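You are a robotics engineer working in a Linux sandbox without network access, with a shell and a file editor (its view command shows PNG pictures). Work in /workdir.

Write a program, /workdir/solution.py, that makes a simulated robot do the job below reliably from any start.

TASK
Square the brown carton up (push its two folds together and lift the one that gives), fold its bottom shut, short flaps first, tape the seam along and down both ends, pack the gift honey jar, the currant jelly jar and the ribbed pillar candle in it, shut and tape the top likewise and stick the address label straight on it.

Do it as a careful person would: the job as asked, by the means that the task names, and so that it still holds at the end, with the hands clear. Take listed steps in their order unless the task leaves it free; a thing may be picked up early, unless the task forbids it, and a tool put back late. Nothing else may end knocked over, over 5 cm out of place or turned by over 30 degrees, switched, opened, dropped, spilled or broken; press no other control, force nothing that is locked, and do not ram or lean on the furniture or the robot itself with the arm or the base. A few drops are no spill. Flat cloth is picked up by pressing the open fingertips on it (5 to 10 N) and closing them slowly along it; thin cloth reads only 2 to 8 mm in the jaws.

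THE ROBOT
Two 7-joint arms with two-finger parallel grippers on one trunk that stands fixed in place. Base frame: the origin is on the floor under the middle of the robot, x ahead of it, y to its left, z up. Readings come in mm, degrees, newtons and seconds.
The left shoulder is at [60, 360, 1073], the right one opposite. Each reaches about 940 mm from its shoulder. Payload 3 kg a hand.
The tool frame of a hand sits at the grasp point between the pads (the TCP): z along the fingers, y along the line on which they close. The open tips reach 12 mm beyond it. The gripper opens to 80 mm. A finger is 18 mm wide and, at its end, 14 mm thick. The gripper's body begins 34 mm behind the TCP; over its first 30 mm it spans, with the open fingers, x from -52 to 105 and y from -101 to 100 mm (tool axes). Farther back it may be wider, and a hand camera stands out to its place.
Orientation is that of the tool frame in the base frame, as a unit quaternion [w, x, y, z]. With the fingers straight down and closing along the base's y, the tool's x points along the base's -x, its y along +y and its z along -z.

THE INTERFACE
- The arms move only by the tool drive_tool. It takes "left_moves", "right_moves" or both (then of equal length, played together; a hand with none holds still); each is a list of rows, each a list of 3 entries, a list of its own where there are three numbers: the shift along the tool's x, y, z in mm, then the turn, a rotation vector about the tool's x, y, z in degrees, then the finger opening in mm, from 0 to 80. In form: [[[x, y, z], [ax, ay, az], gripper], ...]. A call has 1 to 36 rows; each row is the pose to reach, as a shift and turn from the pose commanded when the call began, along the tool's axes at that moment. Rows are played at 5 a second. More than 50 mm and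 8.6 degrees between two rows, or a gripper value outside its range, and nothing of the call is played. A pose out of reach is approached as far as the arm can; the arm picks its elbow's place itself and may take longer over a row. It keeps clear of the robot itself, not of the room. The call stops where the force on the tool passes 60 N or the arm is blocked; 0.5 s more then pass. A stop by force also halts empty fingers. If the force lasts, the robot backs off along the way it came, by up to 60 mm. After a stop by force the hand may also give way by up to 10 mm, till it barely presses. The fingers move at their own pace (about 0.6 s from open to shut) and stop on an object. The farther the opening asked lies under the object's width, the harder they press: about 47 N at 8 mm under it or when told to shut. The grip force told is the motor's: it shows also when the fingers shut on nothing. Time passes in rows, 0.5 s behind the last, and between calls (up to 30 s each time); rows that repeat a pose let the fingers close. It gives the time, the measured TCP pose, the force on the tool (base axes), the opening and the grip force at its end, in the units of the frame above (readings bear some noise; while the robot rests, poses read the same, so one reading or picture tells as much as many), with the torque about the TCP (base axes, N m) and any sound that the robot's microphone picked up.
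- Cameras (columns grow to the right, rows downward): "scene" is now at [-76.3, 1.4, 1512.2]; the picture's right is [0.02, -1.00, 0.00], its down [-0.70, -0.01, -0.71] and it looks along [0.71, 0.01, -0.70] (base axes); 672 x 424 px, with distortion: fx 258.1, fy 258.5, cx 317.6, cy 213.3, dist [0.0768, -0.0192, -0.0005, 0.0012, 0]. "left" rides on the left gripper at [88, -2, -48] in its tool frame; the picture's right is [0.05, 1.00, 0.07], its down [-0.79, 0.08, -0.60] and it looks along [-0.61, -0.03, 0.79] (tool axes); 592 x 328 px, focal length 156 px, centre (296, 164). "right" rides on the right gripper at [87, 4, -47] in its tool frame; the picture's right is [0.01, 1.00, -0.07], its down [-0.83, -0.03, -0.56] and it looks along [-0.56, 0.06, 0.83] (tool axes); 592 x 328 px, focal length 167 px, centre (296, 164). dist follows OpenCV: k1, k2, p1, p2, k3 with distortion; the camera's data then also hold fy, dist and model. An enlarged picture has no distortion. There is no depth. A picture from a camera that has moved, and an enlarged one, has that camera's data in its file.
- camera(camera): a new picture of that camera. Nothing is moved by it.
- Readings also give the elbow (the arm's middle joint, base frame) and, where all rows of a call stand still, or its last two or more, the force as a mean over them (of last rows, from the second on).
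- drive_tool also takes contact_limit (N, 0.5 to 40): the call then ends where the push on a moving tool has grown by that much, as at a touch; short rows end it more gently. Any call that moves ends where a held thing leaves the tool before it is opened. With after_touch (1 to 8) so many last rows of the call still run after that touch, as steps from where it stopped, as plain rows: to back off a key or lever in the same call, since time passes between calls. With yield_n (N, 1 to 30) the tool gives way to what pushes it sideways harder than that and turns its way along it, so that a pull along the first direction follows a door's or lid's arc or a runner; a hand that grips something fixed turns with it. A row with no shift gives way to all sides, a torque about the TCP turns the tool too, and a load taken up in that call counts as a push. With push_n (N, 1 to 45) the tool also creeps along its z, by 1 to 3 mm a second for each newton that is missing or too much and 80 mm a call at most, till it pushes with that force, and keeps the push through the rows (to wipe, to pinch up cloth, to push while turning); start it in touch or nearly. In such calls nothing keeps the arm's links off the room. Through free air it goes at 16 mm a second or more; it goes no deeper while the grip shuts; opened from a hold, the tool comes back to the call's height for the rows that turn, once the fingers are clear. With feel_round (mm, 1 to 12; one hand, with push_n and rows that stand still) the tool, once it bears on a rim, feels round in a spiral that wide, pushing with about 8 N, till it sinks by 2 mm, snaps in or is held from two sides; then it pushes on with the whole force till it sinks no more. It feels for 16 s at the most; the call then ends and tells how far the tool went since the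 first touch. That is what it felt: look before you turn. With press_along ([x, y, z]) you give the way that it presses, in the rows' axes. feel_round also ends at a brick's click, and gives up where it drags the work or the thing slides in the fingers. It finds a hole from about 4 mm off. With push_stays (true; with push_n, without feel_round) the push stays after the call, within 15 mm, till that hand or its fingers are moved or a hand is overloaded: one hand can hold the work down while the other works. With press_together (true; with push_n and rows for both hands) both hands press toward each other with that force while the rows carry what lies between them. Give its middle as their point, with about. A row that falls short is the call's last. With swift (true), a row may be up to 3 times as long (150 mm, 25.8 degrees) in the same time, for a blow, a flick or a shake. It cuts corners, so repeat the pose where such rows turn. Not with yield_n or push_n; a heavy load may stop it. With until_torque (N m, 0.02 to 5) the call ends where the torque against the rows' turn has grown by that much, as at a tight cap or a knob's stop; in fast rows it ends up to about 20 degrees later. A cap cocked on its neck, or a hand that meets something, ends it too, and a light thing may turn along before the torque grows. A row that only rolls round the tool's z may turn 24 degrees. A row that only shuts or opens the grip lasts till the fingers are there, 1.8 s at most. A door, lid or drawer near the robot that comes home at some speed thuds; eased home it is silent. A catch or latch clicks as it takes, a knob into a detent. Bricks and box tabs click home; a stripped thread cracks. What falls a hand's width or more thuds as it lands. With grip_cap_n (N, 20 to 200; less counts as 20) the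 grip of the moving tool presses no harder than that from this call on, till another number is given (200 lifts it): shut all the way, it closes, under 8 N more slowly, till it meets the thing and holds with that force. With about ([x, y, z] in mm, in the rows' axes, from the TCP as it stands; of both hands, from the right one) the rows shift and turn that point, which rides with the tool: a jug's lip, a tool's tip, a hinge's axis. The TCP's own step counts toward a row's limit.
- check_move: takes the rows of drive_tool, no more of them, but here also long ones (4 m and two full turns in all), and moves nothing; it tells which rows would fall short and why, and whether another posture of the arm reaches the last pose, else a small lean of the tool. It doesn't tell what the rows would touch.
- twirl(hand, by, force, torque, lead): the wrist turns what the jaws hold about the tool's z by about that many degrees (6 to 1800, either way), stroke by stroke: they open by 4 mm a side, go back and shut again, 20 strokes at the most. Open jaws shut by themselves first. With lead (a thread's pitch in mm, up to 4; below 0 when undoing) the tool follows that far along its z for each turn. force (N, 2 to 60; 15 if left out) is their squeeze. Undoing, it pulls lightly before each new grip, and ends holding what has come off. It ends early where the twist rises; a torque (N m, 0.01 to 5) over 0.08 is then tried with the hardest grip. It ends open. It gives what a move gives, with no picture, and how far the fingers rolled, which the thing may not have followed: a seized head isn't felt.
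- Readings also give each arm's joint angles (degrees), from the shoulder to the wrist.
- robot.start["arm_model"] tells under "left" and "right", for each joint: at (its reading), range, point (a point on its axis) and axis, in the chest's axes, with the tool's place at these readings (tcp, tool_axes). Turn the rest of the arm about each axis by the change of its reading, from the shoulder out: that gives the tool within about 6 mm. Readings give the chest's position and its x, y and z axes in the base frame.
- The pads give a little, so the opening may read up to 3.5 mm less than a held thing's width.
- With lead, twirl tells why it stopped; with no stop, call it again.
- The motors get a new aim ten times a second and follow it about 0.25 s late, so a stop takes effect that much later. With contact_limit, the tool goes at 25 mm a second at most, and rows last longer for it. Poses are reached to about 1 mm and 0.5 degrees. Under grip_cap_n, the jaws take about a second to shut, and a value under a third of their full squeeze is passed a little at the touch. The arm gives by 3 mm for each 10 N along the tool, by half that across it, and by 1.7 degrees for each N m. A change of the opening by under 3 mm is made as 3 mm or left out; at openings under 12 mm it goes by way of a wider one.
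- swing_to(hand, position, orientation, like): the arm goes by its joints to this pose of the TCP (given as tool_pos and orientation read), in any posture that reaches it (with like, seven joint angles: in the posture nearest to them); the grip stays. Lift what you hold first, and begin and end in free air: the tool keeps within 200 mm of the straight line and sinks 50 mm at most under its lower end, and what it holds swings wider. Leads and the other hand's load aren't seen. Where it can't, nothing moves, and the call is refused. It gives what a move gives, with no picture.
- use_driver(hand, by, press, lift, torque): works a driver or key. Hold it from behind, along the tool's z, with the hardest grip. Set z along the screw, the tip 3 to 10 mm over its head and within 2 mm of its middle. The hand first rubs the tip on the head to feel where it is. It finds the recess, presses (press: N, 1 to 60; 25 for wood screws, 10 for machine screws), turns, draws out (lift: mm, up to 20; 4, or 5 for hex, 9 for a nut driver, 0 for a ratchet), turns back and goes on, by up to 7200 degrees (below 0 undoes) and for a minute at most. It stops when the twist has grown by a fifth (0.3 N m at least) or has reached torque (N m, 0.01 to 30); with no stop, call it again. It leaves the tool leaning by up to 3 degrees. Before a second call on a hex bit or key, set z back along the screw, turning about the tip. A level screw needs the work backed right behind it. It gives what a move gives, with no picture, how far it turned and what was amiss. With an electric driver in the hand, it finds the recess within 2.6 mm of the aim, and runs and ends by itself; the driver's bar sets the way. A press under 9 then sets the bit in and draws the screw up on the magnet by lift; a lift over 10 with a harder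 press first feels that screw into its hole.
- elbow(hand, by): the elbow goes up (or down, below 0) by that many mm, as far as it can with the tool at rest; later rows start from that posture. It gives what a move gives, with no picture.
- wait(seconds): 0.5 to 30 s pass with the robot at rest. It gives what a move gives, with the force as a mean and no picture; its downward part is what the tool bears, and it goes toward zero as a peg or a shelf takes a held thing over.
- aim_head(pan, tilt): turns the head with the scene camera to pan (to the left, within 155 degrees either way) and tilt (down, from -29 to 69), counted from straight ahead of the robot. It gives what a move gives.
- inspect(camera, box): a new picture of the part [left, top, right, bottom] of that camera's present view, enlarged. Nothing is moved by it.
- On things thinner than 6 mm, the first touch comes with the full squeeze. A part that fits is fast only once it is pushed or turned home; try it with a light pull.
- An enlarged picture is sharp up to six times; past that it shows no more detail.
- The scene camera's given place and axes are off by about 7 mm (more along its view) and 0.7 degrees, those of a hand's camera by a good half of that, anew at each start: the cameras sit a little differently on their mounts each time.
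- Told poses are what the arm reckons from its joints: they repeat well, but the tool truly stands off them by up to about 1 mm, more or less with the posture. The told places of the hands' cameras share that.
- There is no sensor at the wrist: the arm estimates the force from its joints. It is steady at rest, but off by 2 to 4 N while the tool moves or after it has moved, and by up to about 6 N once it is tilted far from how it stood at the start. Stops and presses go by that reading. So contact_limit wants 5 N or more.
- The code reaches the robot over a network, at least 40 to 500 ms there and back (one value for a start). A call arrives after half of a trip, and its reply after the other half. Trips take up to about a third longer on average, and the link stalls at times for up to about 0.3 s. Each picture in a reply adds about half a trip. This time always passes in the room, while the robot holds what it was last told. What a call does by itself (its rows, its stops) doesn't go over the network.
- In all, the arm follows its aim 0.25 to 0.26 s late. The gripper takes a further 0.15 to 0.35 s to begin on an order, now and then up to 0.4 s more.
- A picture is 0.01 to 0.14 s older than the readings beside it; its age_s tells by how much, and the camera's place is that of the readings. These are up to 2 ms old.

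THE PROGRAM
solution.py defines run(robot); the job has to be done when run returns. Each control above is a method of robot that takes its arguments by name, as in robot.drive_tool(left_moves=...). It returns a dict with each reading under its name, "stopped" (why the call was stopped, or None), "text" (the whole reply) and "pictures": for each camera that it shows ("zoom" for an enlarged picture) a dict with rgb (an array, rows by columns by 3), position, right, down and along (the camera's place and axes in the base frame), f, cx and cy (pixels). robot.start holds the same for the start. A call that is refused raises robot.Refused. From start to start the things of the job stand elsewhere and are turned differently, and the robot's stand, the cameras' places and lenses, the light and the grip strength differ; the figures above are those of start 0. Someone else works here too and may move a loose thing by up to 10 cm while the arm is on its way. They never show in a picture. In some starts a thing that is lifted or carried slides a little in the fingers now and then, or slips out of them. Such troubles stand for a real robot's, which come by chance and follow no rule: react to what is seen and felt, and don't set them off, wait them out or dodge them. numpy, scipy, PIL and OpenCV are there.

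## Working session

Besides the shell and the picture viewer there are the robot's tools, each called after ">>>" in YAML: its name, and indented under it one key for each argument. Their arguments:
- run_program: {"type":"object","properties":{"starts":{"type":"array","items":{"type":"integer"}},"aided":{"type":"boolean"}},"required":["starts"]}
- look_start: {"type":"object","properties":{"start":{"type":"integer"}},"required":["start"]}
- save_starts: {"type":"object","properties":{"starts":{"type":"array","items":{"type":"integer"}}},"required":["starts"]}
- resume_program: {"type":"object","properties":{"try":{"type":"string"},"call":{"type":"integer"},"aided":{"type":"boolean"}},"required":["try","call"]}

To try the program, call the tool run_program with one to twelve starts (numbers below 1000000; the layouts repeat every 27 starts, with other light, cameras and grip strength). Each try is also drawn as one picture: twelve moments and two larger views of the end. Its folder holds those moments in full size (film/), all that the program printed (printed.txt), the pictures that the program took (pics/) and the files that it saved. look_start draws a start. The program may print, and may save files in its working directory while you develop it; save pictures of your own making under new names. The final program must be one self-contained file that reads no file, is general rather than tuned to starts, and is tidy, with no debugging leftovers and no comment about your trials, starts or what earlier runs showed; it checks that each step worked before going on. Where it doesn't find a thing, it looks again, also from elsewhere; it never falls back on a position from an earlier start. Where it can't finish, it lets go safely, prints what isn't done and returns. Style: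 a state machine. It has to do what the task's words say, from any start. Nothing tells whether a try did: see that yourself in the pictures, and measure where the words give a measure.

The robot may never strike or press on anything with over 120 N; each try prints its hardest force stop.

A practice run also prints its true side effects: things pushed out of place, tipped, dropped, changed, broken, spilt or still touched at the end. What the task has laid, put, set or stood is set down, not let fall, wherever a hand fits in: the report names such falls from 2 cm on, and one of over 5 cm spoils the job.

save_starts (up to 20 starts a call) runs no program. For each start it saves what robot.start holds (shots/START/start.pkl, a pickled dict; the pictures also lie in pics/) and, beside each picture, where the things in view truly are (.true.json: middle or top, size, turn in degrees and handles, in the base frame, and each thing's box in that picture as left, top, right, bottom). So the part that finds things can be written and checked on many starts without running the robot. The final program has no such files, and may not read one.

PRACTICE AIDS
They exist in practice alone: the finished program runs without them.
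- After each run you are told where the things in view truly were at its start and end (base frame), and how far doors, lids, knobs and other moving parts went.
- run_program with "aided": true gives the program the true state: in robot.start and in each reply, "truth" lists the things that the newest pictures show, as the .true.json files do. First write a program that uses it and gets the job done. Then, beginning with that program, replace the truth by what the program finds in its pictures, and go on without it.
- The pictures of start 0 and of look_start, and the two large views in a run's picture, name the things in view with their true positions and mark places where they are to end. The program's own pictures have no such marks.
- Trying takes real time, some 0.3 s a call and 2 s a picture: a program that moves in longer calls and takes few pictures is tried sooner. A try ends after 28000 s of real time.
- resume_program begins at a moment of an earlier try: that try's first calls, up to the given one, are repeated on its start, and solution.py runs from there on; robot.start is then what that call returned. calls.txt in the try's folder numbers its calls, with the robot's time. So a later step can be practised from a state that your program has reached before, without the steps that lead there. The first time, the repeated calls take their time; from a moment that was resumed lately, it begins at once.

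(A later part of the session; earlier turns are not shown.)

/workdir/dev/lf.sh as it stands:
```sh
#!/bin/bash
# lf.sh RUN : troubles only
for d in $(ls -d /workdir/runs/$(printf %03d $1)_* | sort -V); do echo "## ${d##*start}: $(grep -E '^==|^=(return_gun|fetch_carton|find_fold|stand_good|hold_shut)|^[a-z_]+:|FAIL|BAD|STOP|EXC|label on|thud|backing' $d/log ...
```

```bash
cd /workdir/dev && sed -n 330,790p src/60_job.py
```

```text
        self.holding(hand, script["carry"])
        bot.both(script["carry"], step=10, hold=2)
        self.set_down(hand, 30)
        bot.gently(script["leave"], 14)
        bot.park()
        return "find_good"

    def approach_flat(self, script):
        """Brings the hands down beside the flat carton, if that still lies as it did."""
        self.bot.both(self.bot.begin([script])["approach"][:1], hold=1)
        now = self.eyes.lying_carton(self.flat)
        require(all(norm(now.at(fold) - self.flat.at(fold)) < 6 for fold in (-110, 270)), "the carton has been moved")
        self.bot.both(script["approach"][1:], hold=2)

    def nudge(self):
        bot, script = self.bot, self.opening.nudge
        self.approach_flat(script)
        bot.gently(script["push"], 14)
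        bot.both(script["leave"], step=20)
        bot.park()
        return "survey"

    # ------------------------------------------------------------ states: the carton

    def square(self):
        bot, lying = self.bot, self.opening.lying
        script = square_script(self.flat, lying)
        self.approach_flat(script)
        bot.both(script["land"], step=8, hold=1)
        bot.both(script["squeeze"], step=5, hold=2)
        bot.both(script["give"], step=12, hold=1)
        bot.both(script["open"], step=4, hold=1)
        bot.both(script["clear"])
        bot.both(script["lean"], step=10)
        bot.both(script["crease"], step=3, contact_limit=14)
        bot.both(script["leave"], step=10)
        bot.park()
        self.lying = self.eyes.seek("right", self.eyes.lying_carton, replace(lying, corner=80), (15, 15, 6, 12))
        require(55 < self.lying.corner < 105 and abs(self.lying.yaw - lying.yaw) < 25, "the carton has not opened")
        return "stand_up"

    def find_fold(self):
        """Looks how far a broken-off try has opened the carton."""
        eyes = self.eyes
        with suppress(Trouble):
            found = eyes.lying_carton(replace(self.flat, corner=30), (15, 15, 6, 6), (2, 15, 45, 60, 80))
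            if found.corner > 6 and eyes.fit > 0.42:
                self.flat = self.lying = found
                return "stand_up" if found.corner > 55 else "square"
        return "survey"

    def stand_up(self):
        bot = self.bot
        self.box = Box(self.layout.spot + Z * ON_FLAPS, WORK_YAW, self.lying.corner)
        script = bot.begin([stand_script(self.lying, self.box, slant) for slant in (20, 30, 12)])
        bot.both(script["approach"])
        bot.reach(script["reach"])
        bot.jaws("right", 0, grip_cap_n=25)
        require(bot.gap("right") > 2, "the flap is not in the jaws")
        self.holding("right", script["raise"])
        bot.both(script["raise"], hold=2)
        bot.both(script["set down"], step=6, hold=1)
        self.held = None
        bot.jaws("right", 30)
        bot.both(script["leave"])
        bot.park()
        return "find_tube"

    def find_tube(self):
        """Looks whether the opened carton stands or still lies."""
        eyes = self.eyes
        with suppress(Trouble):
            self.lying = eyes.lying_carton(self.lying, (15, 15, 6, 4))
        lying_fit = eyes.fit
        with suppress(Trouble):
            self.see(UPRIGHT)
        require(max(lying_fit, eyes.fit) > 0.4, "the opened carton is not to be seen")
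        if lying_fit > eyes.fit:
            return "stand_up"
        self.done("squaring the carton")
        return self.due()

    def find_carton(self):
        """Looks how far a broken-off step has got with the flaps."""
        self.see(*set(product(*zip(self.flaps, self.aimed_flaps))))
        if self.eyes.is_shut(self.box):
            self.see(SHUT)
            return "hold_shut"
        return "fold_long" if self.aimed_flaps == SPRUNG else self.due()

    def on_spot(self):
        """The carton as it should stand for the work on its flaps."""
        return replace(self.box, c=vec(*self.layout.spot[:2], self.box.c[2]), yaw=WORK_YAW + 90 - self.box.corner)

    def fetch_carton(self):
        bot, walls = self.bot, [wall for wall, angle in zip(WALLS, self.flaps) if abs(angle) < 14]
        script = bot.begin([drag_script(hand, self.box, self.on_spot(), wall, side)
                            for wall in walls[::-1] for hand in HANDS[::-1] for side in (1, -1)])
        hand, = lanes(script)
        bot.both(script["approach"])
        bot.reach(script["straddle"])
        bot.jaws(hand, 0, grip_cap_n=25)
        require(bot.gap(hand) > 2, "the flap is not in the jaws")
        self.box = self.on_spot()
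        bot.both(script["draw"], step=10, hold=2)
        bot.jaws(hand, 44)
        bot.both(script["leave"], step=20)
        bot.park()
        self.see()
        return self.due()

    def spread(self):
        bot, found, self.box = self.bot, self.box, self.on_spot()
        self.aimed_flaps = FLARED if self.bottom_shut else ONE_OUT
        script = bot.begin([spread_script(found, self.box, self.bottom_shut)])
        bot.both(script["approach"])
        bot.reach(script["straddle"])
        bot.jaws("left", 0, grip_cap_n=25)
        bot.both(script["draw"], step=10, hold=2)
        bot.bear("left", 18)
        bot.both(script["enter"], step=25)
        bot.gently(script["bend right"])
        bot.both(script["off right"], step=20)
        if self.bottom_shut:
            bot.both(script["anchor"], step=15, hold=2)
            bot.bear("right", 30)
        bot.jaws("left", 44)
        if self.bottom_shut:
            bot.gently(script["bend left"])
            bot.both(script["off left"], step=20)
            bot.gently(script["bend near"])
        bot.both(script["leave"], step=25)
        bot.park()
        self.see(self.aimed_flaps)
        require(self.due() != "spread", "the long flaps have not stayed open")
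        return self.due()

    def fold_short(self):
        bot, found = self.bot, self.box
        goals = [Box(vec(*self.layout.spot[:2], found.c[2]), WORK_YAW + more) for more in (0, -4)]
        self.aimed_flaps = *SPRUNG[:2], *self.flaps[2:]
        creased = self.flaps[0] - self.flaps[1]
        first, second = HANDS if (creased > 0 if abs(creased) > 35 else found.corner > 90) else HANDS[::-1]
        furthest = 106 if self.bottom_shut else 112
        scripts = [short_flaps_script(found, goal, first, self.bottom_shut, furthest) for goal in goals]
        script = bot.begin(scripts)
        self.box = goals[scripts.index(script)]
        bot.both(script["approach"])
        bot.reach(script["straddle"])
        bot.jaws(second, 0, grip_cap_n=25)
        bot.both(script["draw"], step=10, hold=2)
        bot.both(script["behind first"], step=25)
        bot.bear(second, 16)
        bot.gently(script["tip first"])
        bot.both(script["square"], step=5, hold=1)
        self.crease_between_walls(script, first, second)
        bot.both(script["anchor"], step=15, hold=2)
        bot.bear(first, 26)
        bot.jaws(second, 16)
        bot.both(script["behind second"], step=25)
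        bot.gently(script["crease second"])
        bot.both(script["leave"], step=20)
        bot.park()
        self.see(self.aimed_flaps)
        require(self.due() == "fold_long", "the short flaps have not stayed folded")
        return "fold_long"

    def crease_between_walls(self, script, first, holder):
        """A short flap jams unless the carton is quite square; it is then kept under push while the holder draws on."""
        bot, path, limit = self.bot, script["crease first"], 26
        for aside in (0 if self.bottom_shut else 7, 10, 10, 10, -40, -10):
            bot.shift(holder, self.box.v * aside, step=4)
            bot.bear(holder, 16)
            if not bot.both(path, step=10, hold=2, contact_limit=limit):
                return bot.both(script["square"], step=5)
            bot.bear(first, 15)
            path, limit = path[-2:], 14
        raise Trouble("the short flap jams")

    def fold_long(self):
        bot, self.aimed_flaps = self.bot, SPRUNG
        script = bot.begin([long_flaps_script(self.box, self.flaps, sides, pitch)
                            for pitch in (0, 15) for sides in SIDES])
        bot.both(script["approach"], step=30)
        if self.flaps[WALLS.index(RIGHT)] < 10:
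            bot.gently(script["keep"])
            bot.bear("right", 26)
        bot.gently(script["fold left"])
        bot.bear("left", 22)
        bot.both(script["behind right"], step=25)
        bot.gently(script["fold right"])
        bot.bear("right", 18)
        bot.both(script["release"], step=20)
        bot.gently(script["fork"])
        bot.bear("left", 18)
        bot.both(script["leave"], step=30)
        bot.park("right")
        self.see(SHUT)
        require(self.eyes.is_shut(self.box), "the long flaps are not held shut")
        self.holds_flaps = True
        return "find_gun"

    def hold_shut(self):
        """Takes hold of flaps that a first try at taping keeps nearly shut."""
        bot, fork = self.bot, fork_pose(self.box, 90, 36)
        script = bot.begin([{"approach": lefts([fork.up(60)]), "fork": lefts([fork.up(-4)]),
                             "later": lefts([brace_pose(self.box, 0)])}])
        bot.both(script["approach"])
        bot.gently(script["fork"])
        bot.bear("left", 18)
        self.holds_flaps = True
        return "find_gun"

    def turn_over(self):
        bot, box, spot = self.bot, self.box, self.layout.spot
        goals = [Box(spot + vec(0, aside, ON_BOTTOM), yaw) for aside, yaw in ((-20, -20), (-40, -14))]
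        scripts = [flip_script(box, goal, (16, 0), kind) for goal in goals for kind in (0, 1, -1)]
        script = bot.begin(scripts)
        bot.both(script["approach"], step=30)
        self.poke_in(script)
        bot.jaws("right", 0, grip_cap_n=25)
        require(bot.gap("right") > 2, "the flap is not in the jaws")
        bot.both(script["clear"], step=25, hold=1)
        self.holding("right", script["roll"])
        bot.both(script["roll"], step=20, hold=1)
        bot.both(script["lower"], step=8, hold=2)
        bot.both(script["set down"], step=3, hold=2, contact_limit=18)
        self.held = None
        bot.jaws("right", 24)
        bot.both(script["leave"], step=12, hold=1)
        bot.park()
        self.box = goals[scripts.index(script) // 3]
        return "find_side_up"

    def poke_in(self, script):
        """A long flap that has got bent inward blocks the short one; rocking the carton on it straightens it."""
        bot, box = self.bot, self.box

        def gives_way():
            bot.bear("left", 30)
            return not bot.both(script["reach"], step=5, hold=2, contact_limit=18)

        for _ in range(TRIES):
            bot.both(script["brace"], step=4, hold=2)
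            if gives_way():
                return
            bot.bear("left", 30)
            left, right = bot.aim["left"], bot.aim["right"].by(box.u * 4)
            bot.both([(left.by(box.v * aside), right.by(box.v * aside)) for aside in (0, -18, 14, 0)], step=3, hold=1)
            if gives_way():
                return
            bot.both(script["ease off"], step=8, hold=2)
        raise Trouble("the short flap does not give way to the finger")

    def find_side_up(self):
        """Looks whether the taped side is up or down; the outline is the same either way."""
        def standing(height):
            return replace(self.box, c=vec(*self.box.c[:2], self.eyes.table + height))

        self.box, self.aimed_flaps = standing(ON_BOTTOM), UPRIGHT
        self.see(UPRIGHT)
        if not self.eyes.seam_is_taped(standing(ON_FLAPS)):
            return self.due()
        self.box = standing(ON_FLAPS)
        self.see(SHUT)
        return "turn_over"

    # ------------------------------------------------------------ states: tape

    def find_gun(self):
        """Looks for the gun; once taken, it has to lie again as it did."""
        self.gun = gun = self.eyes.seek("right", self.eyes.gun)
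        home = self.gun_home or gun
        if gun.corner != home.corner or norm(gun.c - home.c) > 22 or abs(wrap(gun.yaw - home.yaw)) > 13:
            return "return_gun"
        self.gun_home = None
        return "fetch_gun" if self.holds_flaps else "check_tape"

    def return_gun(self):
        bot, carton = self.bot, card_balls(slabs(self.box, self.flaps, SHUT if self.bottom_shut else UPRIGHT))
        toward = np.sign((self.gun.c[:2] - SHOULDERS["right"]) @ self.gun.v[:2])
        for lean, roll in product((GOOD_LEAN, 0, -25), (0, 12 * toward, 22 * toward)):
            scripts = [return_script(self.gun, self.gun_home, lean, roll, side, way)
                       for side in (0, 1) for way in (0, 1)]
            scripts = [{"stay": lefts([bot.aim["left"]]), **script} for script in scripts
                       if clearance(hand_balls(script), carton) > 5]
            if bot.can_follow(scripts, ["left"]):
                break
        script = bot.begin(scripts, ["left"])
        bot.both(script["approach"])
        bot.reach(script["reach"])
        bot.jaws("right", 0, grip_cap_n=20)
        require(abs(bot.gap("right") - 26) < 9, "the gun's handle is not in the jaws")
        self.holding("right", script["lay"][::-1], script["carry"][::-1])
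        bot.both(script["lift"], step=15, hold=3)
        bot.both(script["carry"], step=20, angle=5, hold=3)
        bot.both(script["lay"], step=10, hold=2)
        self.held = None
        bot.jaws("right", 40)
        bot.both(script["leave"], step=20)
        bot.park("right")
        return "find_gun"

    def fetch_gun(self):
        bot, eyes, gun = self.bot, self.eyes, self.gun
        grasp = Pose(gun.at(*GUN_GRASP[:2], 28), turn(Z, gun.yaw) @ GUN_TO_TOOL, 0)
        self.taping = script = bot.begin([tape_script(self.box, grasp, bot.aim["left"], kind) for kind in (0, 1, -1)],
                                         staying=["left"], loads={"right": GUN_BALLS})
        bot.go("right", script["approach"][0][1], hold=1)
        if self.has_moved(gun.c, eyes.gun_in(eyes.look(gun.at(-35, 0, 40), 200, "right"), gun.c, 280, 1).c, 12):
            bot.park("right")
            return "find_gun"
        self.gun_home = gun
        bot.both(script["approach"][1:])
        bot.reach(script["reach"])
        bot.jaws("right", 0, grip_cap_n=200)
        require(abs(bot.gap("right") - 21) < 5, "the gun's handle is not in the jaws")
        self.holding("right", script["lay"], script["back"][::-1])
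        bot.both(script["lift"], step=20)
        bot.both(script["bring"], step=30)
        return "tape"

    def tape(self):
        bot, script, run = self.bot, self.taping, TapeRun(self.bot, self.box)
        self.holds_flaps = False
        bot.bear("left", run.HOLD)
        bot.both(script["true up"], step=10, hold=2)
        bot.both(script["rise"], step=20)
        run.land(50, -60)
        run.climb()
        run.land(96)
        run.roll_to(70)
        bot.both(script["change"][:-1], step=20, hold=1)
        bot.settle("left")
        bot.go("left", script["change"][-1][0].up(-3), step=8, hold=2)
        bot.bear("left", run.HOLD)
        run.roll_to(-95)
        run.descend()
        run.cut()
        bot.both(script["back"], step=30)
        bot.both(script["lay"], step=20, hold=2)
        self.set_down("right", 30)
        bot.move(left=[bot.aim["left"].up(70)], right=[bot.aim["right"].up(110)], step=20)
        bot.park()
        return "find_gun"

    def check_tape(self):
        bot, eyes = self.bot, self.eyes
        self.see(SHUT)
        require(eyes.is_shut(self.box) and eyes.seam_is_taped(self.box), "the seam is not taped all along")
        require(eyes.end_is_taped(self.box, -1, "scene"), "the near end is not taped")
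        bot.both(bot.begin([peek_script(self.box, lean) for lean in (10, 0, -10)])["peek"], hold=2)
        require(eyes.end_is_taped(self.box, 1, "right"), "the far end is not taped")
        bot.park()
        if self.bottom_shut:
            self.done("taping its top")
            return "make_room"
        self.done("taping its bottom")
        return "turn_over"

    # ------------------------------------------------------------ states: goods and label

    def ways_into(self, good, place, camera):
        """The scripts that take a good to a place in the carton, where the hand's camera has to point a given way."""
        box, start = self.box, self.goods[good]
        spins = (camera - box.yaw) % 360 - vec(0, 360) if box.holds(start) else vec(0, 45, -45, 90, -90, 180, -180)
        return [carry_script(hand, grip, place + Z * good.grip, camera - yaw, 190)
                for hand in sorted(HANDS, key=lambda hand: max(stretch(hand, place), stretch(hand, start)))
                if stretch(hand, start) < 770 for yaw, grip in self.grips(hand, good, camera - spins)]

    def pack(self):
        """Fills the next place in the carton. Where no hand reaches both good and place, it goes by the last place."""
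        if not self.unpacked:
            self.done("packing")
            return "fold_short"
        self.find_goods()
        box = self.box
        berths = [(box.at(along, across, 2 * CARD - ON_BOTTOM), box.yaw + camera, goods)
                  for along, across, camera, goods in BERTHS]
        stowed = {i: good for i, (place, _, goods) in enumerate(berths[:-1]) for good in goods
                  if norm(self.goods[good] - place) < 36}
        due = berths[min(set(range(len(berths))) - set(stowed))]
        waiting = sorted((good for good in due[2] if good not in stowed.values()), key=self.unpacked.count)
        for (place, camera, goods), good in product((due, berths[-1]), waiting):
            scripts = self.ways_into(good, place, camera) if good in goods else []
            if all(norm(place - other) > 45 for other in self.goods.values()) and self.bot.can_follow(scripts):
                self.carry(good, place, scripts)
                self.see()
                return "pack"
        self.move_aside(waiting[-1])
        return "pack"

    def make_room(self):
        """Pushes the parcel aside if it stands where the hand has to go for the label."""
        bot, box = self.bot, self.box
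        self.label = self.eyes.seek("left", self.eyes.label)
        script = label_script(self.label, label_place(box))
        hand = hand_balls({part: script[part] for part in ("approach", "reach")})
        travel = next(travel for travel in range(0, 500, 10)
                      if clearance(card_balls(slabs(replace(box, c=box.at(0, -travel)), SHUT, SHUT)), hand) > 12)
        if travel == 0:
            return "take_label"
        script = bot.begin([shove_script(box, travel + 10)])
        bot.both(script["approach"])
        bot.gently(script["push"], 16)
        bot.both(script["leave"], step=20)
        bot.park()
        self.box = replace(box, c=box.at(0, -travel - 10))
        self.see()
        return "make_room"

    def take_label(self):
        bot = self.bot
        self.labelling = script = bot.begin([label_script(self.label, label_place(self.box))])
        bot.both(script["approach"], step=25)
        bot.reach(script["reach"])
        bot.jaws("left", 0, grip_cap_n=25)
        bot.both(script["peel"], step=6, hold=2)
        require(not self.eyes.label_near(self.label, "left"), "the label has stayed on its feeder")
        bot.both(script["carry"], step=20, hold=2)
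        return "stick_label"

    def stick_label(self):
        bot, script, place = self.bot, self.labelling, label_place(self.box)
        bot.both(script["lay"], step=8, hold=2)
        dabbing = bot.begin([dab_script(place, lean, script) for lean in (25, 18, 10)], staying=["left"])
        bot.both(dabbing["approach"], step=25)
        self.dab(dabbing["first dab"])
        bot.jaws("left", 10)
        bot.both(script["let go"], step=6)
        bot.both(script["leave"], step=25)
        bot.park("left")
        self.dab(dabbing["dabs"])
        bot.shift("right", Z * 80, step=20)
        bot.park()
        return "check_label"

    def dab(self, dabs):
        bot = self.bot
        for _, dab in dabs:
            bot.go("right", bot.aim["right"].up(10), dab.up(10), step=10, hold=1)
            require(bot.touch("right", -Z * 25), "the lid is not felt under the label")
            bot.bear("right", 14)

    def check_label(self):
        self.see(SHUT)
        label = self.eyes.label_near(label_place(self.box))
        require(label, "the label does not lie flat on the lid")
        if abs(wrap(label.yaw - self.box.yaw, 180)) < 6:
            self.done("labelling")
        return "end"


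def run(robot):
    Job(robot).run()
```

```bash
cd /workdir/dev && cat src/30_bot.py
```

```text
# ---------------------------------------------------------------- moving the robot

PARKED = {"left": Pose(vec(400, 450, 1300), axes(-Z, y=Y), 80),
          "right": Pose(vec(400, -450, 1300), axes(-Z, y=Y), 80)}


@dataclass
class Plan:
    """Paths for one or both hands, and the postures to begin them in."""
    margin: float
    paths: dict
    postures: dict
    choice: int


class Bot:
    """Drives the hands through poses of the base frame."""

    def __init__(self, robot):
        self.robot = robot
        self.now = dict(robot.start)
        self.arms = {}
        self.aim = {}
        self.floor = 800.0
        for hand in HANDS:
            self.arms[hand] = Arm(robot.start["arm_model"][hand], np.array(self.now["chest position"]),
                                  self.now["chest axes"])
            self.aim[hand] = self.pose(hand)
        self.home = {hand: self.joints(hand) for hand in HANDS}

    def call(self, name, **arguments):
        try:
            reply = getattr(self.robot, name)(**arguments)
        except self.robot.Refused as refusal:
            raise Trouble(f"the robot refused {name}: {refusal}") from None
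        self.now.update(reply)
        return reply

    def pose(self, hand):
        w, x, y, z = self.now[hand + "_orientation"]
        return Pose(vec(*self.now[hand + "_tool_pos"]), Rotation.from_quat([x, y, z, w]).as_matrix(),
                    float(np.clip(self.gap(hand), 0, 80)))

    def gap(self, hand):
        return self.now[hand + "_finger_gap"]

    def force(self, hand):
        return vec(*self.now[hand + "_force"])

    def torque(self, hand):
        return vec(*self.now[hand + "_torque"])

    def joints(self, hand):
        return vec(*self.now[hand + "_joint angles"])

    def settle(self, hand):
        """Takes the hand to be where it is measured; true while it bears on nothing."""
        self.aim[hand] = self.pose(hand).jaws(self.aim[hand].gap)

    def move(self, step=40.0, angle=7.5, hold=0, **arguments):
        """Plays the paths given as left= and right= together. Tells whether a touch ended them."""
        paths = {hand: arguments.pop(hand) for hand in HANDS if hand in arguments}
        rows = {hand: [self.aim[hand]] for hand in paths}
        for i in range(max(len(path) for path in paths.values())):
            legs = {hand: (rows[hand][-1], path[min(i, len(path) - 1)]) for hand, path in paths.items()}
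            count = max(a.steps_to(b, step, angle) for a, b in legs.values())
            for hand, (a, b) in legs.items():
                rows[hand] += [a.toward(b, k / count) for k in range(1, count + 1)]
        rows = {hand: poses[1:] + poses[-1:] * hold for hand, poses in rows.items()}
        while any(rows.values()):
            count = min(36, *(len(poses) for poses in rows.values()))
            while any(self._turned_far(hand, poses[:count]) for hand, poses in rows.items()):
                count -= 1
            if self._play({hand: poses[:count] for hand, poses in rows.items()}, arguments):
                return True
            rows = {hand: poses[count:] for hand, poses in rows.items()}
        return False

    def _turned_far(self, hand, poses):
        return any(norm(turn_between(self.aim[hand].R, pose.R)) > 160 for pose in poses)

    def _play(self, rows, options):
        moves = {}
        for hand, poses in rows.items():
            start = self.aim[hand]
            moves[hand + "_moves"] = [[(start.R.T @ (pose.p - start.p)).tolist(),
                                       turn_between(start.R, pose.R).tolist(), float(pose.gap)]
                                      for pose in poses]
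        stopped = self.call("drive_tool", **moves, **options)["stopped"]
        for hand, poses in rows.items():
            self.aim[hand] = poses[-1]
        short = [hand for hand in rows if self.pose(hand).steps_to(self.aim[hand], 25, 9) > 1]
        if stopped or short:
            for hand in HANDS if stopped else rows:
                self.settle(hand)
        if short and not stopped:
            raise Trouble(f"the {short[0]} hand fell short")
        if stopped and "as much as was asked" not in stopped:
            raise Trouble(stopped)
        return bool(stopped)

    def go(self, hand, *path, **options):
        return self.move(**{hand: list(path)}, **options)

    def both(self, pairs, **options):
        """Plays pairs (left pose, right pose), in which None holds still."""
        paths = {}
        for hand, poses in zip(HANDS, zip(*pairs)):
            if any(poses):
                last = self.aim[hand]
                paths[hand] = [last := pose or last for pose in poses]
        return self.move(**paths, **options)

    def gently(self, pairs, limit=26):
        """Plays pairs slowly, and gives up where a hand meets more resistance than limit."""
        if self.both(pairs, step=10, hold=2, contact_limit=limit):
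            raise Trouble("a hand met something in its way")

    def reach(self, pairs):
        """Takes open jaws round a thing, and gives up where they meet something on the way."""
        self.both(pairs, step=10, hold=2, contact_limit=9)
        require(all(norm(goal.p - self.aim[hand].p) < 4 for hand, goal in zip(HANDS, pairs[-1]) if goal),
                "a hand met something in its way")

    def shift(self, hand, by, **options):
        return self.go(hand, self.aim[hand].by(by), **options)

    def jaws(self, hand, gap, **options):
        self.go(hand, self.aim[hand].jaws(gap), hold=4, **options)

    def touch(self, hand, by, limit=5):
        """Feels its way along a shift till it touches something. Tells whether it did."""
        return self.shift(hand, by, step=3, contact_limit=limit)

    def bear(self, hand, push):
        """Presses down on what the hand already touches, till it does so with this force."""
        for _ in range(7):
            missing = push - self.force(hand)[2]
            if abs(missing) < 4:
                return
            self.shift(hand, -Z * np.clip(0.35 * missing, -4, 6), step=3, hold=2)
        raise Trouble(f"the {hand} hand finds nothing firm to press on")

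    def aloft(self, hand, pose):
        """A pose above this one, nearer to the shoulder and clear of the other hand, from where the arm can swing."""
        shoulder = self.arms[hand].points[1]
        out = (pose.p - shoulder) * vec(1, 1, 0)
        p = pose.p - out * max(0.0, 1 - 580 / norm(out))
        y = max(p[1], 120) if hand == "left" else min(p[1], -230)
        return replace(pose, p=vec(p[0], y, max(p[2], self.floor + 270)))

    def plan(self, choices, staying=(), loads=None):
        """The best of several ways {hand: path}, whose paths run side by side.

        The hands named in staying keep their posture; loads holds balls that ride on a hand.
        """
        best = Plan(-np.inf, {}, {}, -1)
        for choice, paths in enumerate(choices):
            paths = {hand: [self.aim[hand] if hand in staying else self.aloft(hand, path[0])] + path
                     for hand, path in paths.items()}
            tried = {hand: self._candidates(hand, path, hand in staying, (loads or {}).get(hand))
                     for hand, path in paths.items()}
            if any(len(margin) == 0 for _, margin, _, _ in tried.values()):
                continue
            if len(tried) == 1:
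                (hand, (postures, margin, effort, _)), = tried.items()
                i = np.argmax(margin - effort)
                plan = Plan(margin[i], paths, {hand: postures[i]}, choice)
            else:
                (ql, ml, el, bl), (qr, mr, er, br) = tried["left"], tried["right"]
                apart = np.minimum(clearance(bl[:, None, :, LIMB_AND_WRIST], br[None]),
                                   clearance(bl[:, None], br[None, :, :, LIMB_AND_WRIST]))
                margin = np.minimum(np.minimum(ml[:, None], mr[None]), (apart.min(2) - 2) / 2)
                score = margin + 0.2 * (ml[:, None] + mr[None]) - el[:, None] - er[None]
                i, j = np.unravel_index(np.argmax(score), score.shape)
                plan = Plan(margin[i, j], paths, {"left": ql[i], "right": qr[j]}, choice)
            if plan.margin > best.margin + 1:
                best = plan
            if best.margin >= 0.75 * AMPLE:
                break
        return best

    def can_follow(self, scripts, staying=(), loads=None):
        return self.plan([lanes(script) for script in scripts], staying, loads).margin > 2

    def _candidates(self, hand, path, stays, load):
        arm, q = self.arms[hand], self.joints(hand)
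        postures = q[None] if stays else arm.postures(path[0], q)
        if len(postures) == 0:
            return postures, [], [], []
        track, margin = arm.follow(postures, path, self.floor, load is not None)
        margin = np.minimum(margin, AMPLE)
        effort = np.abs(postures - q) @ vec(1, 1, 1, 1, 1, 1, 0.3) / 80
        keep = []
        for i in np.argsort(effort - margin):
            if len(keep) < 20 and all(np.abs(postures[i] - postures[k]).max() > 9 for k in keep):
                keep.append(i)
        balls = arm.balls(track[keep])
        if load is not None:
            riding = np.array([np.c_[pose.p + load[:, :3] @ pose.R.T, load[:, 3]] for pose in path])
            balls = np.concatenate([balls, np.broadcast_to(riding, (len(keep), *riding.shape))], 2)
        return postures[keep], margin[keep], effort[keep], balls

    def swing(self, hand, pose, posture, detours=3):
        """Goes by the joints to a pose high in free air. Where the arm finds no way, it sets out from farther off."""
        if abs(pose.gap - self.aim[hand].gap) > 2:
            self.go(hand, self.aim[hand].jaws(pose.gap))
        x, y, z, w = Rotation.from_matrix(pose.R).as_quat().tolist()
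        try:
            reply = self.call("swing_to", hand=hand, position=pose.p.tolist(), orientation=[w, x, y, z],
                              like=posture.tolist())
        except Trouble as refusal:
            require(detours, str(refusal))
            self.shift(hand, 90 * unit(PARKED[hand].p + 100 * X - self.aim[hand].p))
            return self.swing(hand, pose, posture, detours - 1)
        self.settle(hand)
        require(not reply["stopped"], reply["stopped"])

    def begin(self, scripts, staying=(), loads=None):
        """Picks the script that the arms can follow best, takes its postures, and gives it."""
        plan = self.plan([lanes(script) for script in scripts], staying, loads)
        if plan.margin < 0:
            raise Trouble("the arms cannot reach the work")
        for hand, path in plan.paths.items():
            if hand not in staying:
                self.swing(hand, path[0], plan.postures[hand])
        return scripts[plan.choice]

    def park(self, *hands):
        """Takes the hands up from the work, and then out of the head camera's view."""
        hands = [hand for hand in hands or HANDS if norm(self.aim[hand].p - PARKED[hand].p) > 20]
        if hands:
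            with suppress(Trouble):
                self.move(**{hand: [self.aloft(hand, self.aim[hand])] for hand in hands})
        for hand in hands:
            require(self.aim[hand].p[2] > self.floor + 120, f"the {hand} hand does not get clear of the work")
            self.swing(hand, PARKED[hand].jaws(self.aim[hand].gap), self.home[hand])
```

```bash
cd /workdir/dev && ls ../runs | tail -14; ./lf.sh 108 | cut -c1-220; grep -n "def short_flaps_script" -A48 src/50_scripts.py
```

```text
107_start125
107_start126
108_start126
108_start137
108_start165
108_start170
108_start171
108_start172
108_start173
108_start174
108_start176
108_start177
108_start178
108_start180
## 126: fold_short: a hand met something in its way ['bot.gently(script["crease second"])'] @122 turn_over: the short flap does not give way to the finger ['self.poke_in(script)'] @285 turn_over: the flap is not in the j
## 137:  [43] carry:15 l 701,3,821 F0,-0,-1 g37 STOP row 3 (left hand): the held thing left the tool; the commanded pose is now clear_way: stopped in row 3 (left hand): the held thing left the tool; the comm ['self.move_
## 165: fold_short: a hand met something in its way ['bot.gently(script["crease second"])'] @180 [313] turn_over:12 r 529,-239,904 F-1,-3,-1 g3 STOP row 11 (right hand): the force on the tool passed its limit at 70 N (th
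## 170:  label on lid -2,-1,0 turn 0.0 == end @659 t=1302 
## 171:  good pil [715.0, -124.0, 808.0]1 FAIL good pil [716.0, -125.0, 807.0]1 FAIL label on lid -3,-1,0 turn 0.0 == end @586 t=1335 
## 172:  label on lid -7,-1,0 turn 0.2 == end @571 t=1181 
## 173:  [319] spread:13 r 662,-236,845 F-1,1,-0 g60 STOP row 8 (right hand): the force on the tool passed its limit at 60 N (the re spread: stopped in row 8 (right hand): the force on the tool passed its limit a ['bot.b
## 174: fold_short: the right hand finds nothing firm to press on ['self.crease_between_walls(script, first, seco'] @142 fold_short: the right hand finds nothing firm to press on ['self.crease_between_walls(script, first
## 176:  label on lid 0,-0,0 turn -0.1 == end @605 t=1266 
## 177:  label on lid 1,0,0 turn -0.0 == end @563 t=1229 
## 178:  [241] fetch_gun:16 r 651,-685,863 F-1,0,-0 g0 STOP row 5 (right hand): the held thing left the tool; the commanded pose is no fetch_gun: stopped in row 5 (right hand): the held thing left the tool; the com ['bot
## 180: find_gun: the work does not get on [] @250 find_gun: the work does not get on [] @252 find_gun: the work does not get on [] @254 == end @259 t=504 
144:def short_flaps_script(found, box, first, flared, furthest):
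145-    """Creases the short flaps inward: the left hand the near one, the right hand the far one.
146-
147-    While the hand named first does so, the other one pinches its own flap and pulls the carton square by it, into box.
148-    Then the first holds the carton down by the edge of its wall.
149-    """
150-    second = "right" if first == "left" else "left"
151-    side = {"left": NEAR, "right": FAR}
152-
153-    def pinch(box):
154-        right = -heading(box.yaw + box.corner)
155-        R = axes(leaning(right, 32 * side[second][0]), x=right)
156-        return Pose(box.on_flap(side[second], 0, 70, CARD / 2, -12), R, 0)
157-
158-    def push(hand, angle, reach, gap=80, lean=12):
159-        point, out = box.on_flap(side[hand], angle, reach, aside=-12), box.out(side[hand])
160-        return pusher(point, out, lean, 1, gap) if hand == "left" else pusher(point, out, 0, -1, gap, 8)
161-
162-    def behind(hand):
163-        return push(hand, 0, 62, 0, 0).by(box.out(side[hand]) * (50 if flared and hand == "left" else 18))
164-
165-    def tip(hand):
166-        return only(hand, [push(hand, *stage) for stage in ((0, 62, 0, 0), (15, 60, 20, 4), (30, 58, 50), (42, 55))])
167-
168-    def crease(hand):
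169-        return only(hand, [push(hand, angle, reach) for angle, reach in ((60, 52), (75, 48), (90, 48), (furthest, 48))])
170-
171-    def off(hand):
172-        return [push(hand, 80, 48), push(hand, 60, 48), push(hand, 40, 50)]
173-
174-    def pair(of_first, of_second):
175-        return (of_first, of_second) if first == "left" else (of_second, of_first)
176-
177-    anchor, yaw, fixed = push(first, 90, 10, lean=4), box.yaw + 90 - found.corner, side[first][0] * SHORT_HINGE[0]
178-    skew = Box(box.at(fixed) - heading(yaw) * fixed, yaw, found.corner)
179-    return {"approach": [pair(behind(first).by(Z * 70 + box.out(side[first]) * 15), pinch(found).up(55).jaws(44))],
180-            "straddle": only(second, [pinch(found).jaws(44)]),
181-            "draw": only(second, [pinch(found).up(4), pinch(skew).up(4), pinch(skew)]),
182-            "behind first": only(first, [behind(first)]),
183-            "tip first": tip(first),
184-            "square": only(second, [pinch(box).up(-2)]),
185-            "crease first": crease(first),
186-            "anchor": only(first, off(first) + [anchor.up(30), anchor.up(-3)]),
187-            "behind second": only(second, [pinch(box).up(40).jaws(16), behind(second).up(45), behind(second)]),
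188-            "crease second": tip(second) + crease(second),
189-            "leave": only(second, off(second)) + [pair(anchor.up(120), off(second)[-1].up(80))]}
190-
191-
192-def fork_pose(box, angle, gap, lift=0.0):
```

```bash
cd /workdir/dev && cat src/55_tape.py
```

```text
# ---------------------------------------------------------------- the tape gun
# Its axes: x from the handle to the roller, y toward the roll, z up as it lies.

ROLLER = vec(139, -54, 0)
ROLLER_RADIUS = 12.0
GUN_GRASP = vec(-42, -18, 0)
GUN_TO_TOOL = np.diag([-1.0, 1.0, -1.0])
GUN_BALLS = np.array([[*GUN_TO_TOOL @ (vec(x, y, 0) - GUN_GRASP), radius]
                      for x, y, radius in ((-135, -18, 22), (-95, -18, 22), (37, 8, 58), (105, -35, 35))])
GUN_HALF_THICKNESS = 28.0
GOOD_LEAN = 32.0
TAPE_DOWN = 43.0
AT_WALL = HALF_LENGTH + ROLLER_RADIUS
UP_WALL, OVER_LID, DOWN_WALL = 0.0, 6.0, 88.0


def gun_pose(roller, travel, pitch, wind=0.0, slid=0.0):
    """The right hand that holds the gun's roller at a point, its handle pitched ahead from upright.

    The wrist is rolled on by wind; slid is how far the handle has come out of the jaws.
    """
    x = -Z * cos(pitch) - travel * sin(pitch)
    y = -travel * cos(pitch) + Z * sin(pitch)
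    gun = np.column_stack([x, y, np.cross(x, y)])
    return Pose(roller + gun @ (GUN_GRASP - ROLLER - X * slid), gun @ GUN_TO_TOOL @ turn(Z, wind), 0)


def brace_pose(box, kind):
    """The left hand pressing on the far long flap, clear of the gun's way."""
    point = box.at(-20, 56, LID)
    if kind == 0:
        return Pose.touching(point, axes(leaning(box.v, 28), x=box.v), (FINGER_HALF_WIDTH, 0, FINGER_END), 50)
    return pusher(point, box.v, 30, kind, 40)


def tape_script(box, grasp, fork, kind):
    """The gun is taken at grasp, run from the far end wall over the lid to the near one, and laid back.

    In a weak grip it sags as it is lifted; pressing its side against the carton's trues it up again.
    """
    def gun(along, up, pitch=OVER_LID, across=0.0, wind=0.0):
        return gun_pose(box.at(along, across, LID + up), -box.u, pitch, wind)

    brace, lifted, beside = brace_pose(box, kind), grasp.up(150), -HALF_WIDTH - GUN_HALF_THICKNESS
    aside, drawn_in = gun(50, 60, across=-230), Pose(vec(600, -560, lifted.p[2] + 50), GUN_TO_TOOL, 0)
    return {"approach": [(fork, lifted.jaws(64)), (None, grasp.up(45).jaws(64))],
            "reach": rights([grasp.jaws(64)]),
            "lift": rights([grasp.up(40), lifted]),
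            "bring": rights([drawn_in, aside, gun(40, -58, across=-220)]),
            "true up": rights([gun(40, -58, across=beside + 2)]),
            "rise": rights([gun(40, -58, across=beside - 10), gun(50, 40, across=beside - 10)]),
            "start": rights([gun(AT_WALL + 20, -TAPE_DOWN, UP_WALL, wind=30), gun(AT_WALL, 30, UP_WALL), gun(70, 12)]),
            "change": lefts([fork.up(45), fork.up(60).by(box.v * 90), brace.up(45), brace]),
            "finish": rights([gun(0, 12), *(gun(-AT_WALL - 10, 14, pitch) for pitch in (OVER_LID, 33, 60, DOWN_WALL)),
                              gun(-AT_WALL, -TAPE_DOWN, DOWN_WALL), gun(-AT_WALL - 25, -TAPE_DOWN, 30)]),
            "back": rights([gun(-AT_WALL - 25, 60, 30), gun(-60, 70, 20, -130), aside, drawn_in, lifted]),
            "lay": rights([grasp.by(Z * 15 + grasp.R[:, 0] * 7)])}


def return_script(gun, home, lean, roll, side, way):
    """The right hand lifts a stray gun lightly by its butt, so that it dangles, and lays it down at home.

    The hand leans back from the roller by lean and sideways by roll; side picks where its camera is, and way
    how it turns. Half a turn more, made between two good leans, brings an overturned gun onto its proper side.
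    """
    def hand(gun, along, up, yaw, tilt):
        point = gun.at(along, GUN_HANDLE[1], GUN_HANDLE[2] + up)
        return Pose.touching(point, tilt @ axes(-Z, x=heading(yaw)), 3 * Z, 0)

    flips = gun.corner != home.corner and lean >= GOOD_LEAN
    home = home if flips else replace(home, corner=gun.corner)
    yaw, spin = gun.yaw + 180 * side, (home.yaw - gun.yaw + 180 * flips) % 360 - 360 * way
    grasp = hand(gun, GUN_BUTT + 22, 0, yaw, turn(gun.u, roll) @ turn(gun.v, -lean))
    before = grasp.by(-grasp.R[:, 2] * 45).jaws(66)
    midway = Pose(vec(600, -560, gun.c[2] + 480), axes(-Z, x=heading(yaw + spin / 2)), 0)
    laying = [hand(home, along, up, yaw + spin, turn(home.v, -GOOD_LEAN)) for along, up in
              [(30, 320), *((30 - 286 * cos(a), 286 * sin(a)) for a in (90, 80, 70, 60, 45)), (GUN_BUTT, 60),
               (GUN_BUTT + 7, -1)]]
    return {"approach": rights([before.up(120), before]),
            "reach": rights([grasp.jaws(66)]),
            "lift": rights([grasp.up(20), grasp.up(290)]),
            "carry": rights([grasp.up(450).toward(midway, 0.3), midway, laying[0]]),
            "lay": rights(laying[1:]),
            "leave": rights([laying[-1].by(Z * 80 - home.u * 40).jaws(40)])}


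def peek_script(box, lean):
    """The right hand holds its camera beyond the far end wall."""
    peek = Pose(box.at(125, 0, LID + 32), axes(leaning(box.u, lean), x=box.u), 80)
    return {"peek": rights([peek.by(Z * 60 - box.u * 40), peek])}


class TapeRun:
    """One pass of the gun's roller up the far end wall, along the seam and down the near end wall.

    Places are those of the roller's axle: along u from the carton's middle, and up from its lid.
    """
    FAR_PUSH, LID_PUSH, NEAR_PUSH, HOLD = 6.5, 11.0, 8.5, 27.0

    def __init__(self, bot, box):
        self.bot, self.box = bot, box
        self.slid = self.wind = self.along = 0.0
        self.sink = 2.0
        self.tare = np.zeros(3)

    def go(self, *places, across=0.0, step=10):
        """Takes the roller through places (along, up, pitch)."""
        poses = [gun_pose(self.box.at(along, across, LID + up), -self.box.u, pitch, self.wind, self.slid)
                 for along, up, pitch in places]
        self.bot.go("right", *poses, step=step, angle=5, hold=2)

    def missing(self, push, outward):
        return push - (self.bot.force("right") - self.tare) @ outward

    def feel(self, by, what):
        """Moves the roller till it touches and tells how far. The stop ends the left hand's push, so renews that."""
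        start, holding = self.bot.pose("right").p, self.bot.aim["left"]
        require(self.bot.touch("right", by), f"the gun's roller does not find {what}")
        self.bot.go("left", holding, step=3, hold=2)
        self.bot.bear("left", self.HOLD)
        return norm(self.bot.pose("right").p - start)

    def land(self, along, across=0.0):
        """Feels for the lid, which tells how far the gun has slid out of the jaws."""
        self.along = along
        self.go((along, 40, OVER_LID), across=across, step=20)
        self.tare, depth = self.bot.force("right"), 0
        for _ in range(4):
            farther = self.feel(-Z * (60 - depth), "the lid")
            depth += farther
            if farther < 1.5 or self.missing(2.5, Z) < 0:
                break
        self.slid += 40 - ROLLER_RADIUS - depth

    def climb(self):
        """The wrist's roll presses the roller on the far wall. That prises weak jaws apart, so it goes by torque."""
        bot = self.bot
        self.go((self.along, 40, OVER_LID), across=-60)
        self.go((AT_WALL + 15, 40, UP_WALL), (AT_WALL + 15, -TAPE_DOWN, UP_WALL), step=25)
        self.go((AT_WALL + 8, -TAPE_DOWN, UP_WALL))
        tare, width = bot.torque("right"), bot.gap("right")
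        wanted = self.FAR_PUSH * (ROLLER[0] - GUN_GRASP[0]) / 1000
        self.wind = 2.2 * wanted
        for up in np.linspace(-TAPE_DOWN, 0, 3, endpoint=False):
            while True:
                self.go((AT_WALL, up, UP_WALL), step=6)
                missing = wanted - (tare - bot.torque("right")) @ self.box.v
                prised = bot.gap("right") > width + 1
                if missing < 0.2 or self.wind > 26:
                    break
                require(prised or self.wind < 12, "the gun's roller does not find the far wall")
                self.wind += 7 if prised else max(1, 2 * missing)
        self.go((AT_WALL, 0, UP_WALL), step=6)
        self.wind = 0.0
        self.go((AT_WALL, 0, UP_WALL), (AT_WALL + 8, 0, UP_WALL), (AT_WALL + 5, 30, UP_WALL))

    def roll_to(self, end):
        for self.along in (self.along, *np.linspace(self.along, end, math.ceil((self.along - end) / 35) + 1)):
            self.go((self.along, ROLLER_RADIUS - self.sink, OVER_LID))
            self.sink += np.clip(0.18 * self.missing(self.LID_PUSH, Z), -3, 3)

    def descend(self):
        """The gun points at the near wall, so that the push runs along its handle."""
        self.go((-HALF_LENGTH + 2, ROLLER_RADIUS - self.sink, OVER_LID), (-AT_WALL - 4, 18, OVER_LID))
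        self.go(*((-AT_WALL - 10, 14, pitch) for pitch in np.linspace(OVER_LID, DOWN_WALL, 7)[1:]),
                (-AT_WALL - 16, -16, DOWN_WALL), (-AT_WALL - 11, -16, DOWN_WALL))
        self.tare = self.bot.force("right")
        self.along = self.feel(self.box.u * 30, "the near wall") - AT_WALL - 11 + 2
        for up in (-16, *np.linspace(-16, -TAPE_DOWN, 4)):
            self.go((self.along, up, DOWN_WALL), step=6)
            self.along += np.clip(0.25 * self.missing(self.NEAR_PUSH, -self.box.u), -2, 3)

    def cut(self):
        """Tips the handle up till the blade is heard to part the tape."""
        for pitch in (76, 64, 54, *range(46, 19, -5)):
            self.go((self.along, -TAPE_DOWN, pitch))
            if "snap" in self.bot.now["text"]:
                break
            self.along += np.clip(0.8 * self.missing(5, -self.box.u), -3, 4)
        self.go((-AT_WALL - 25, -TAPE_DOWN, pitch))
```

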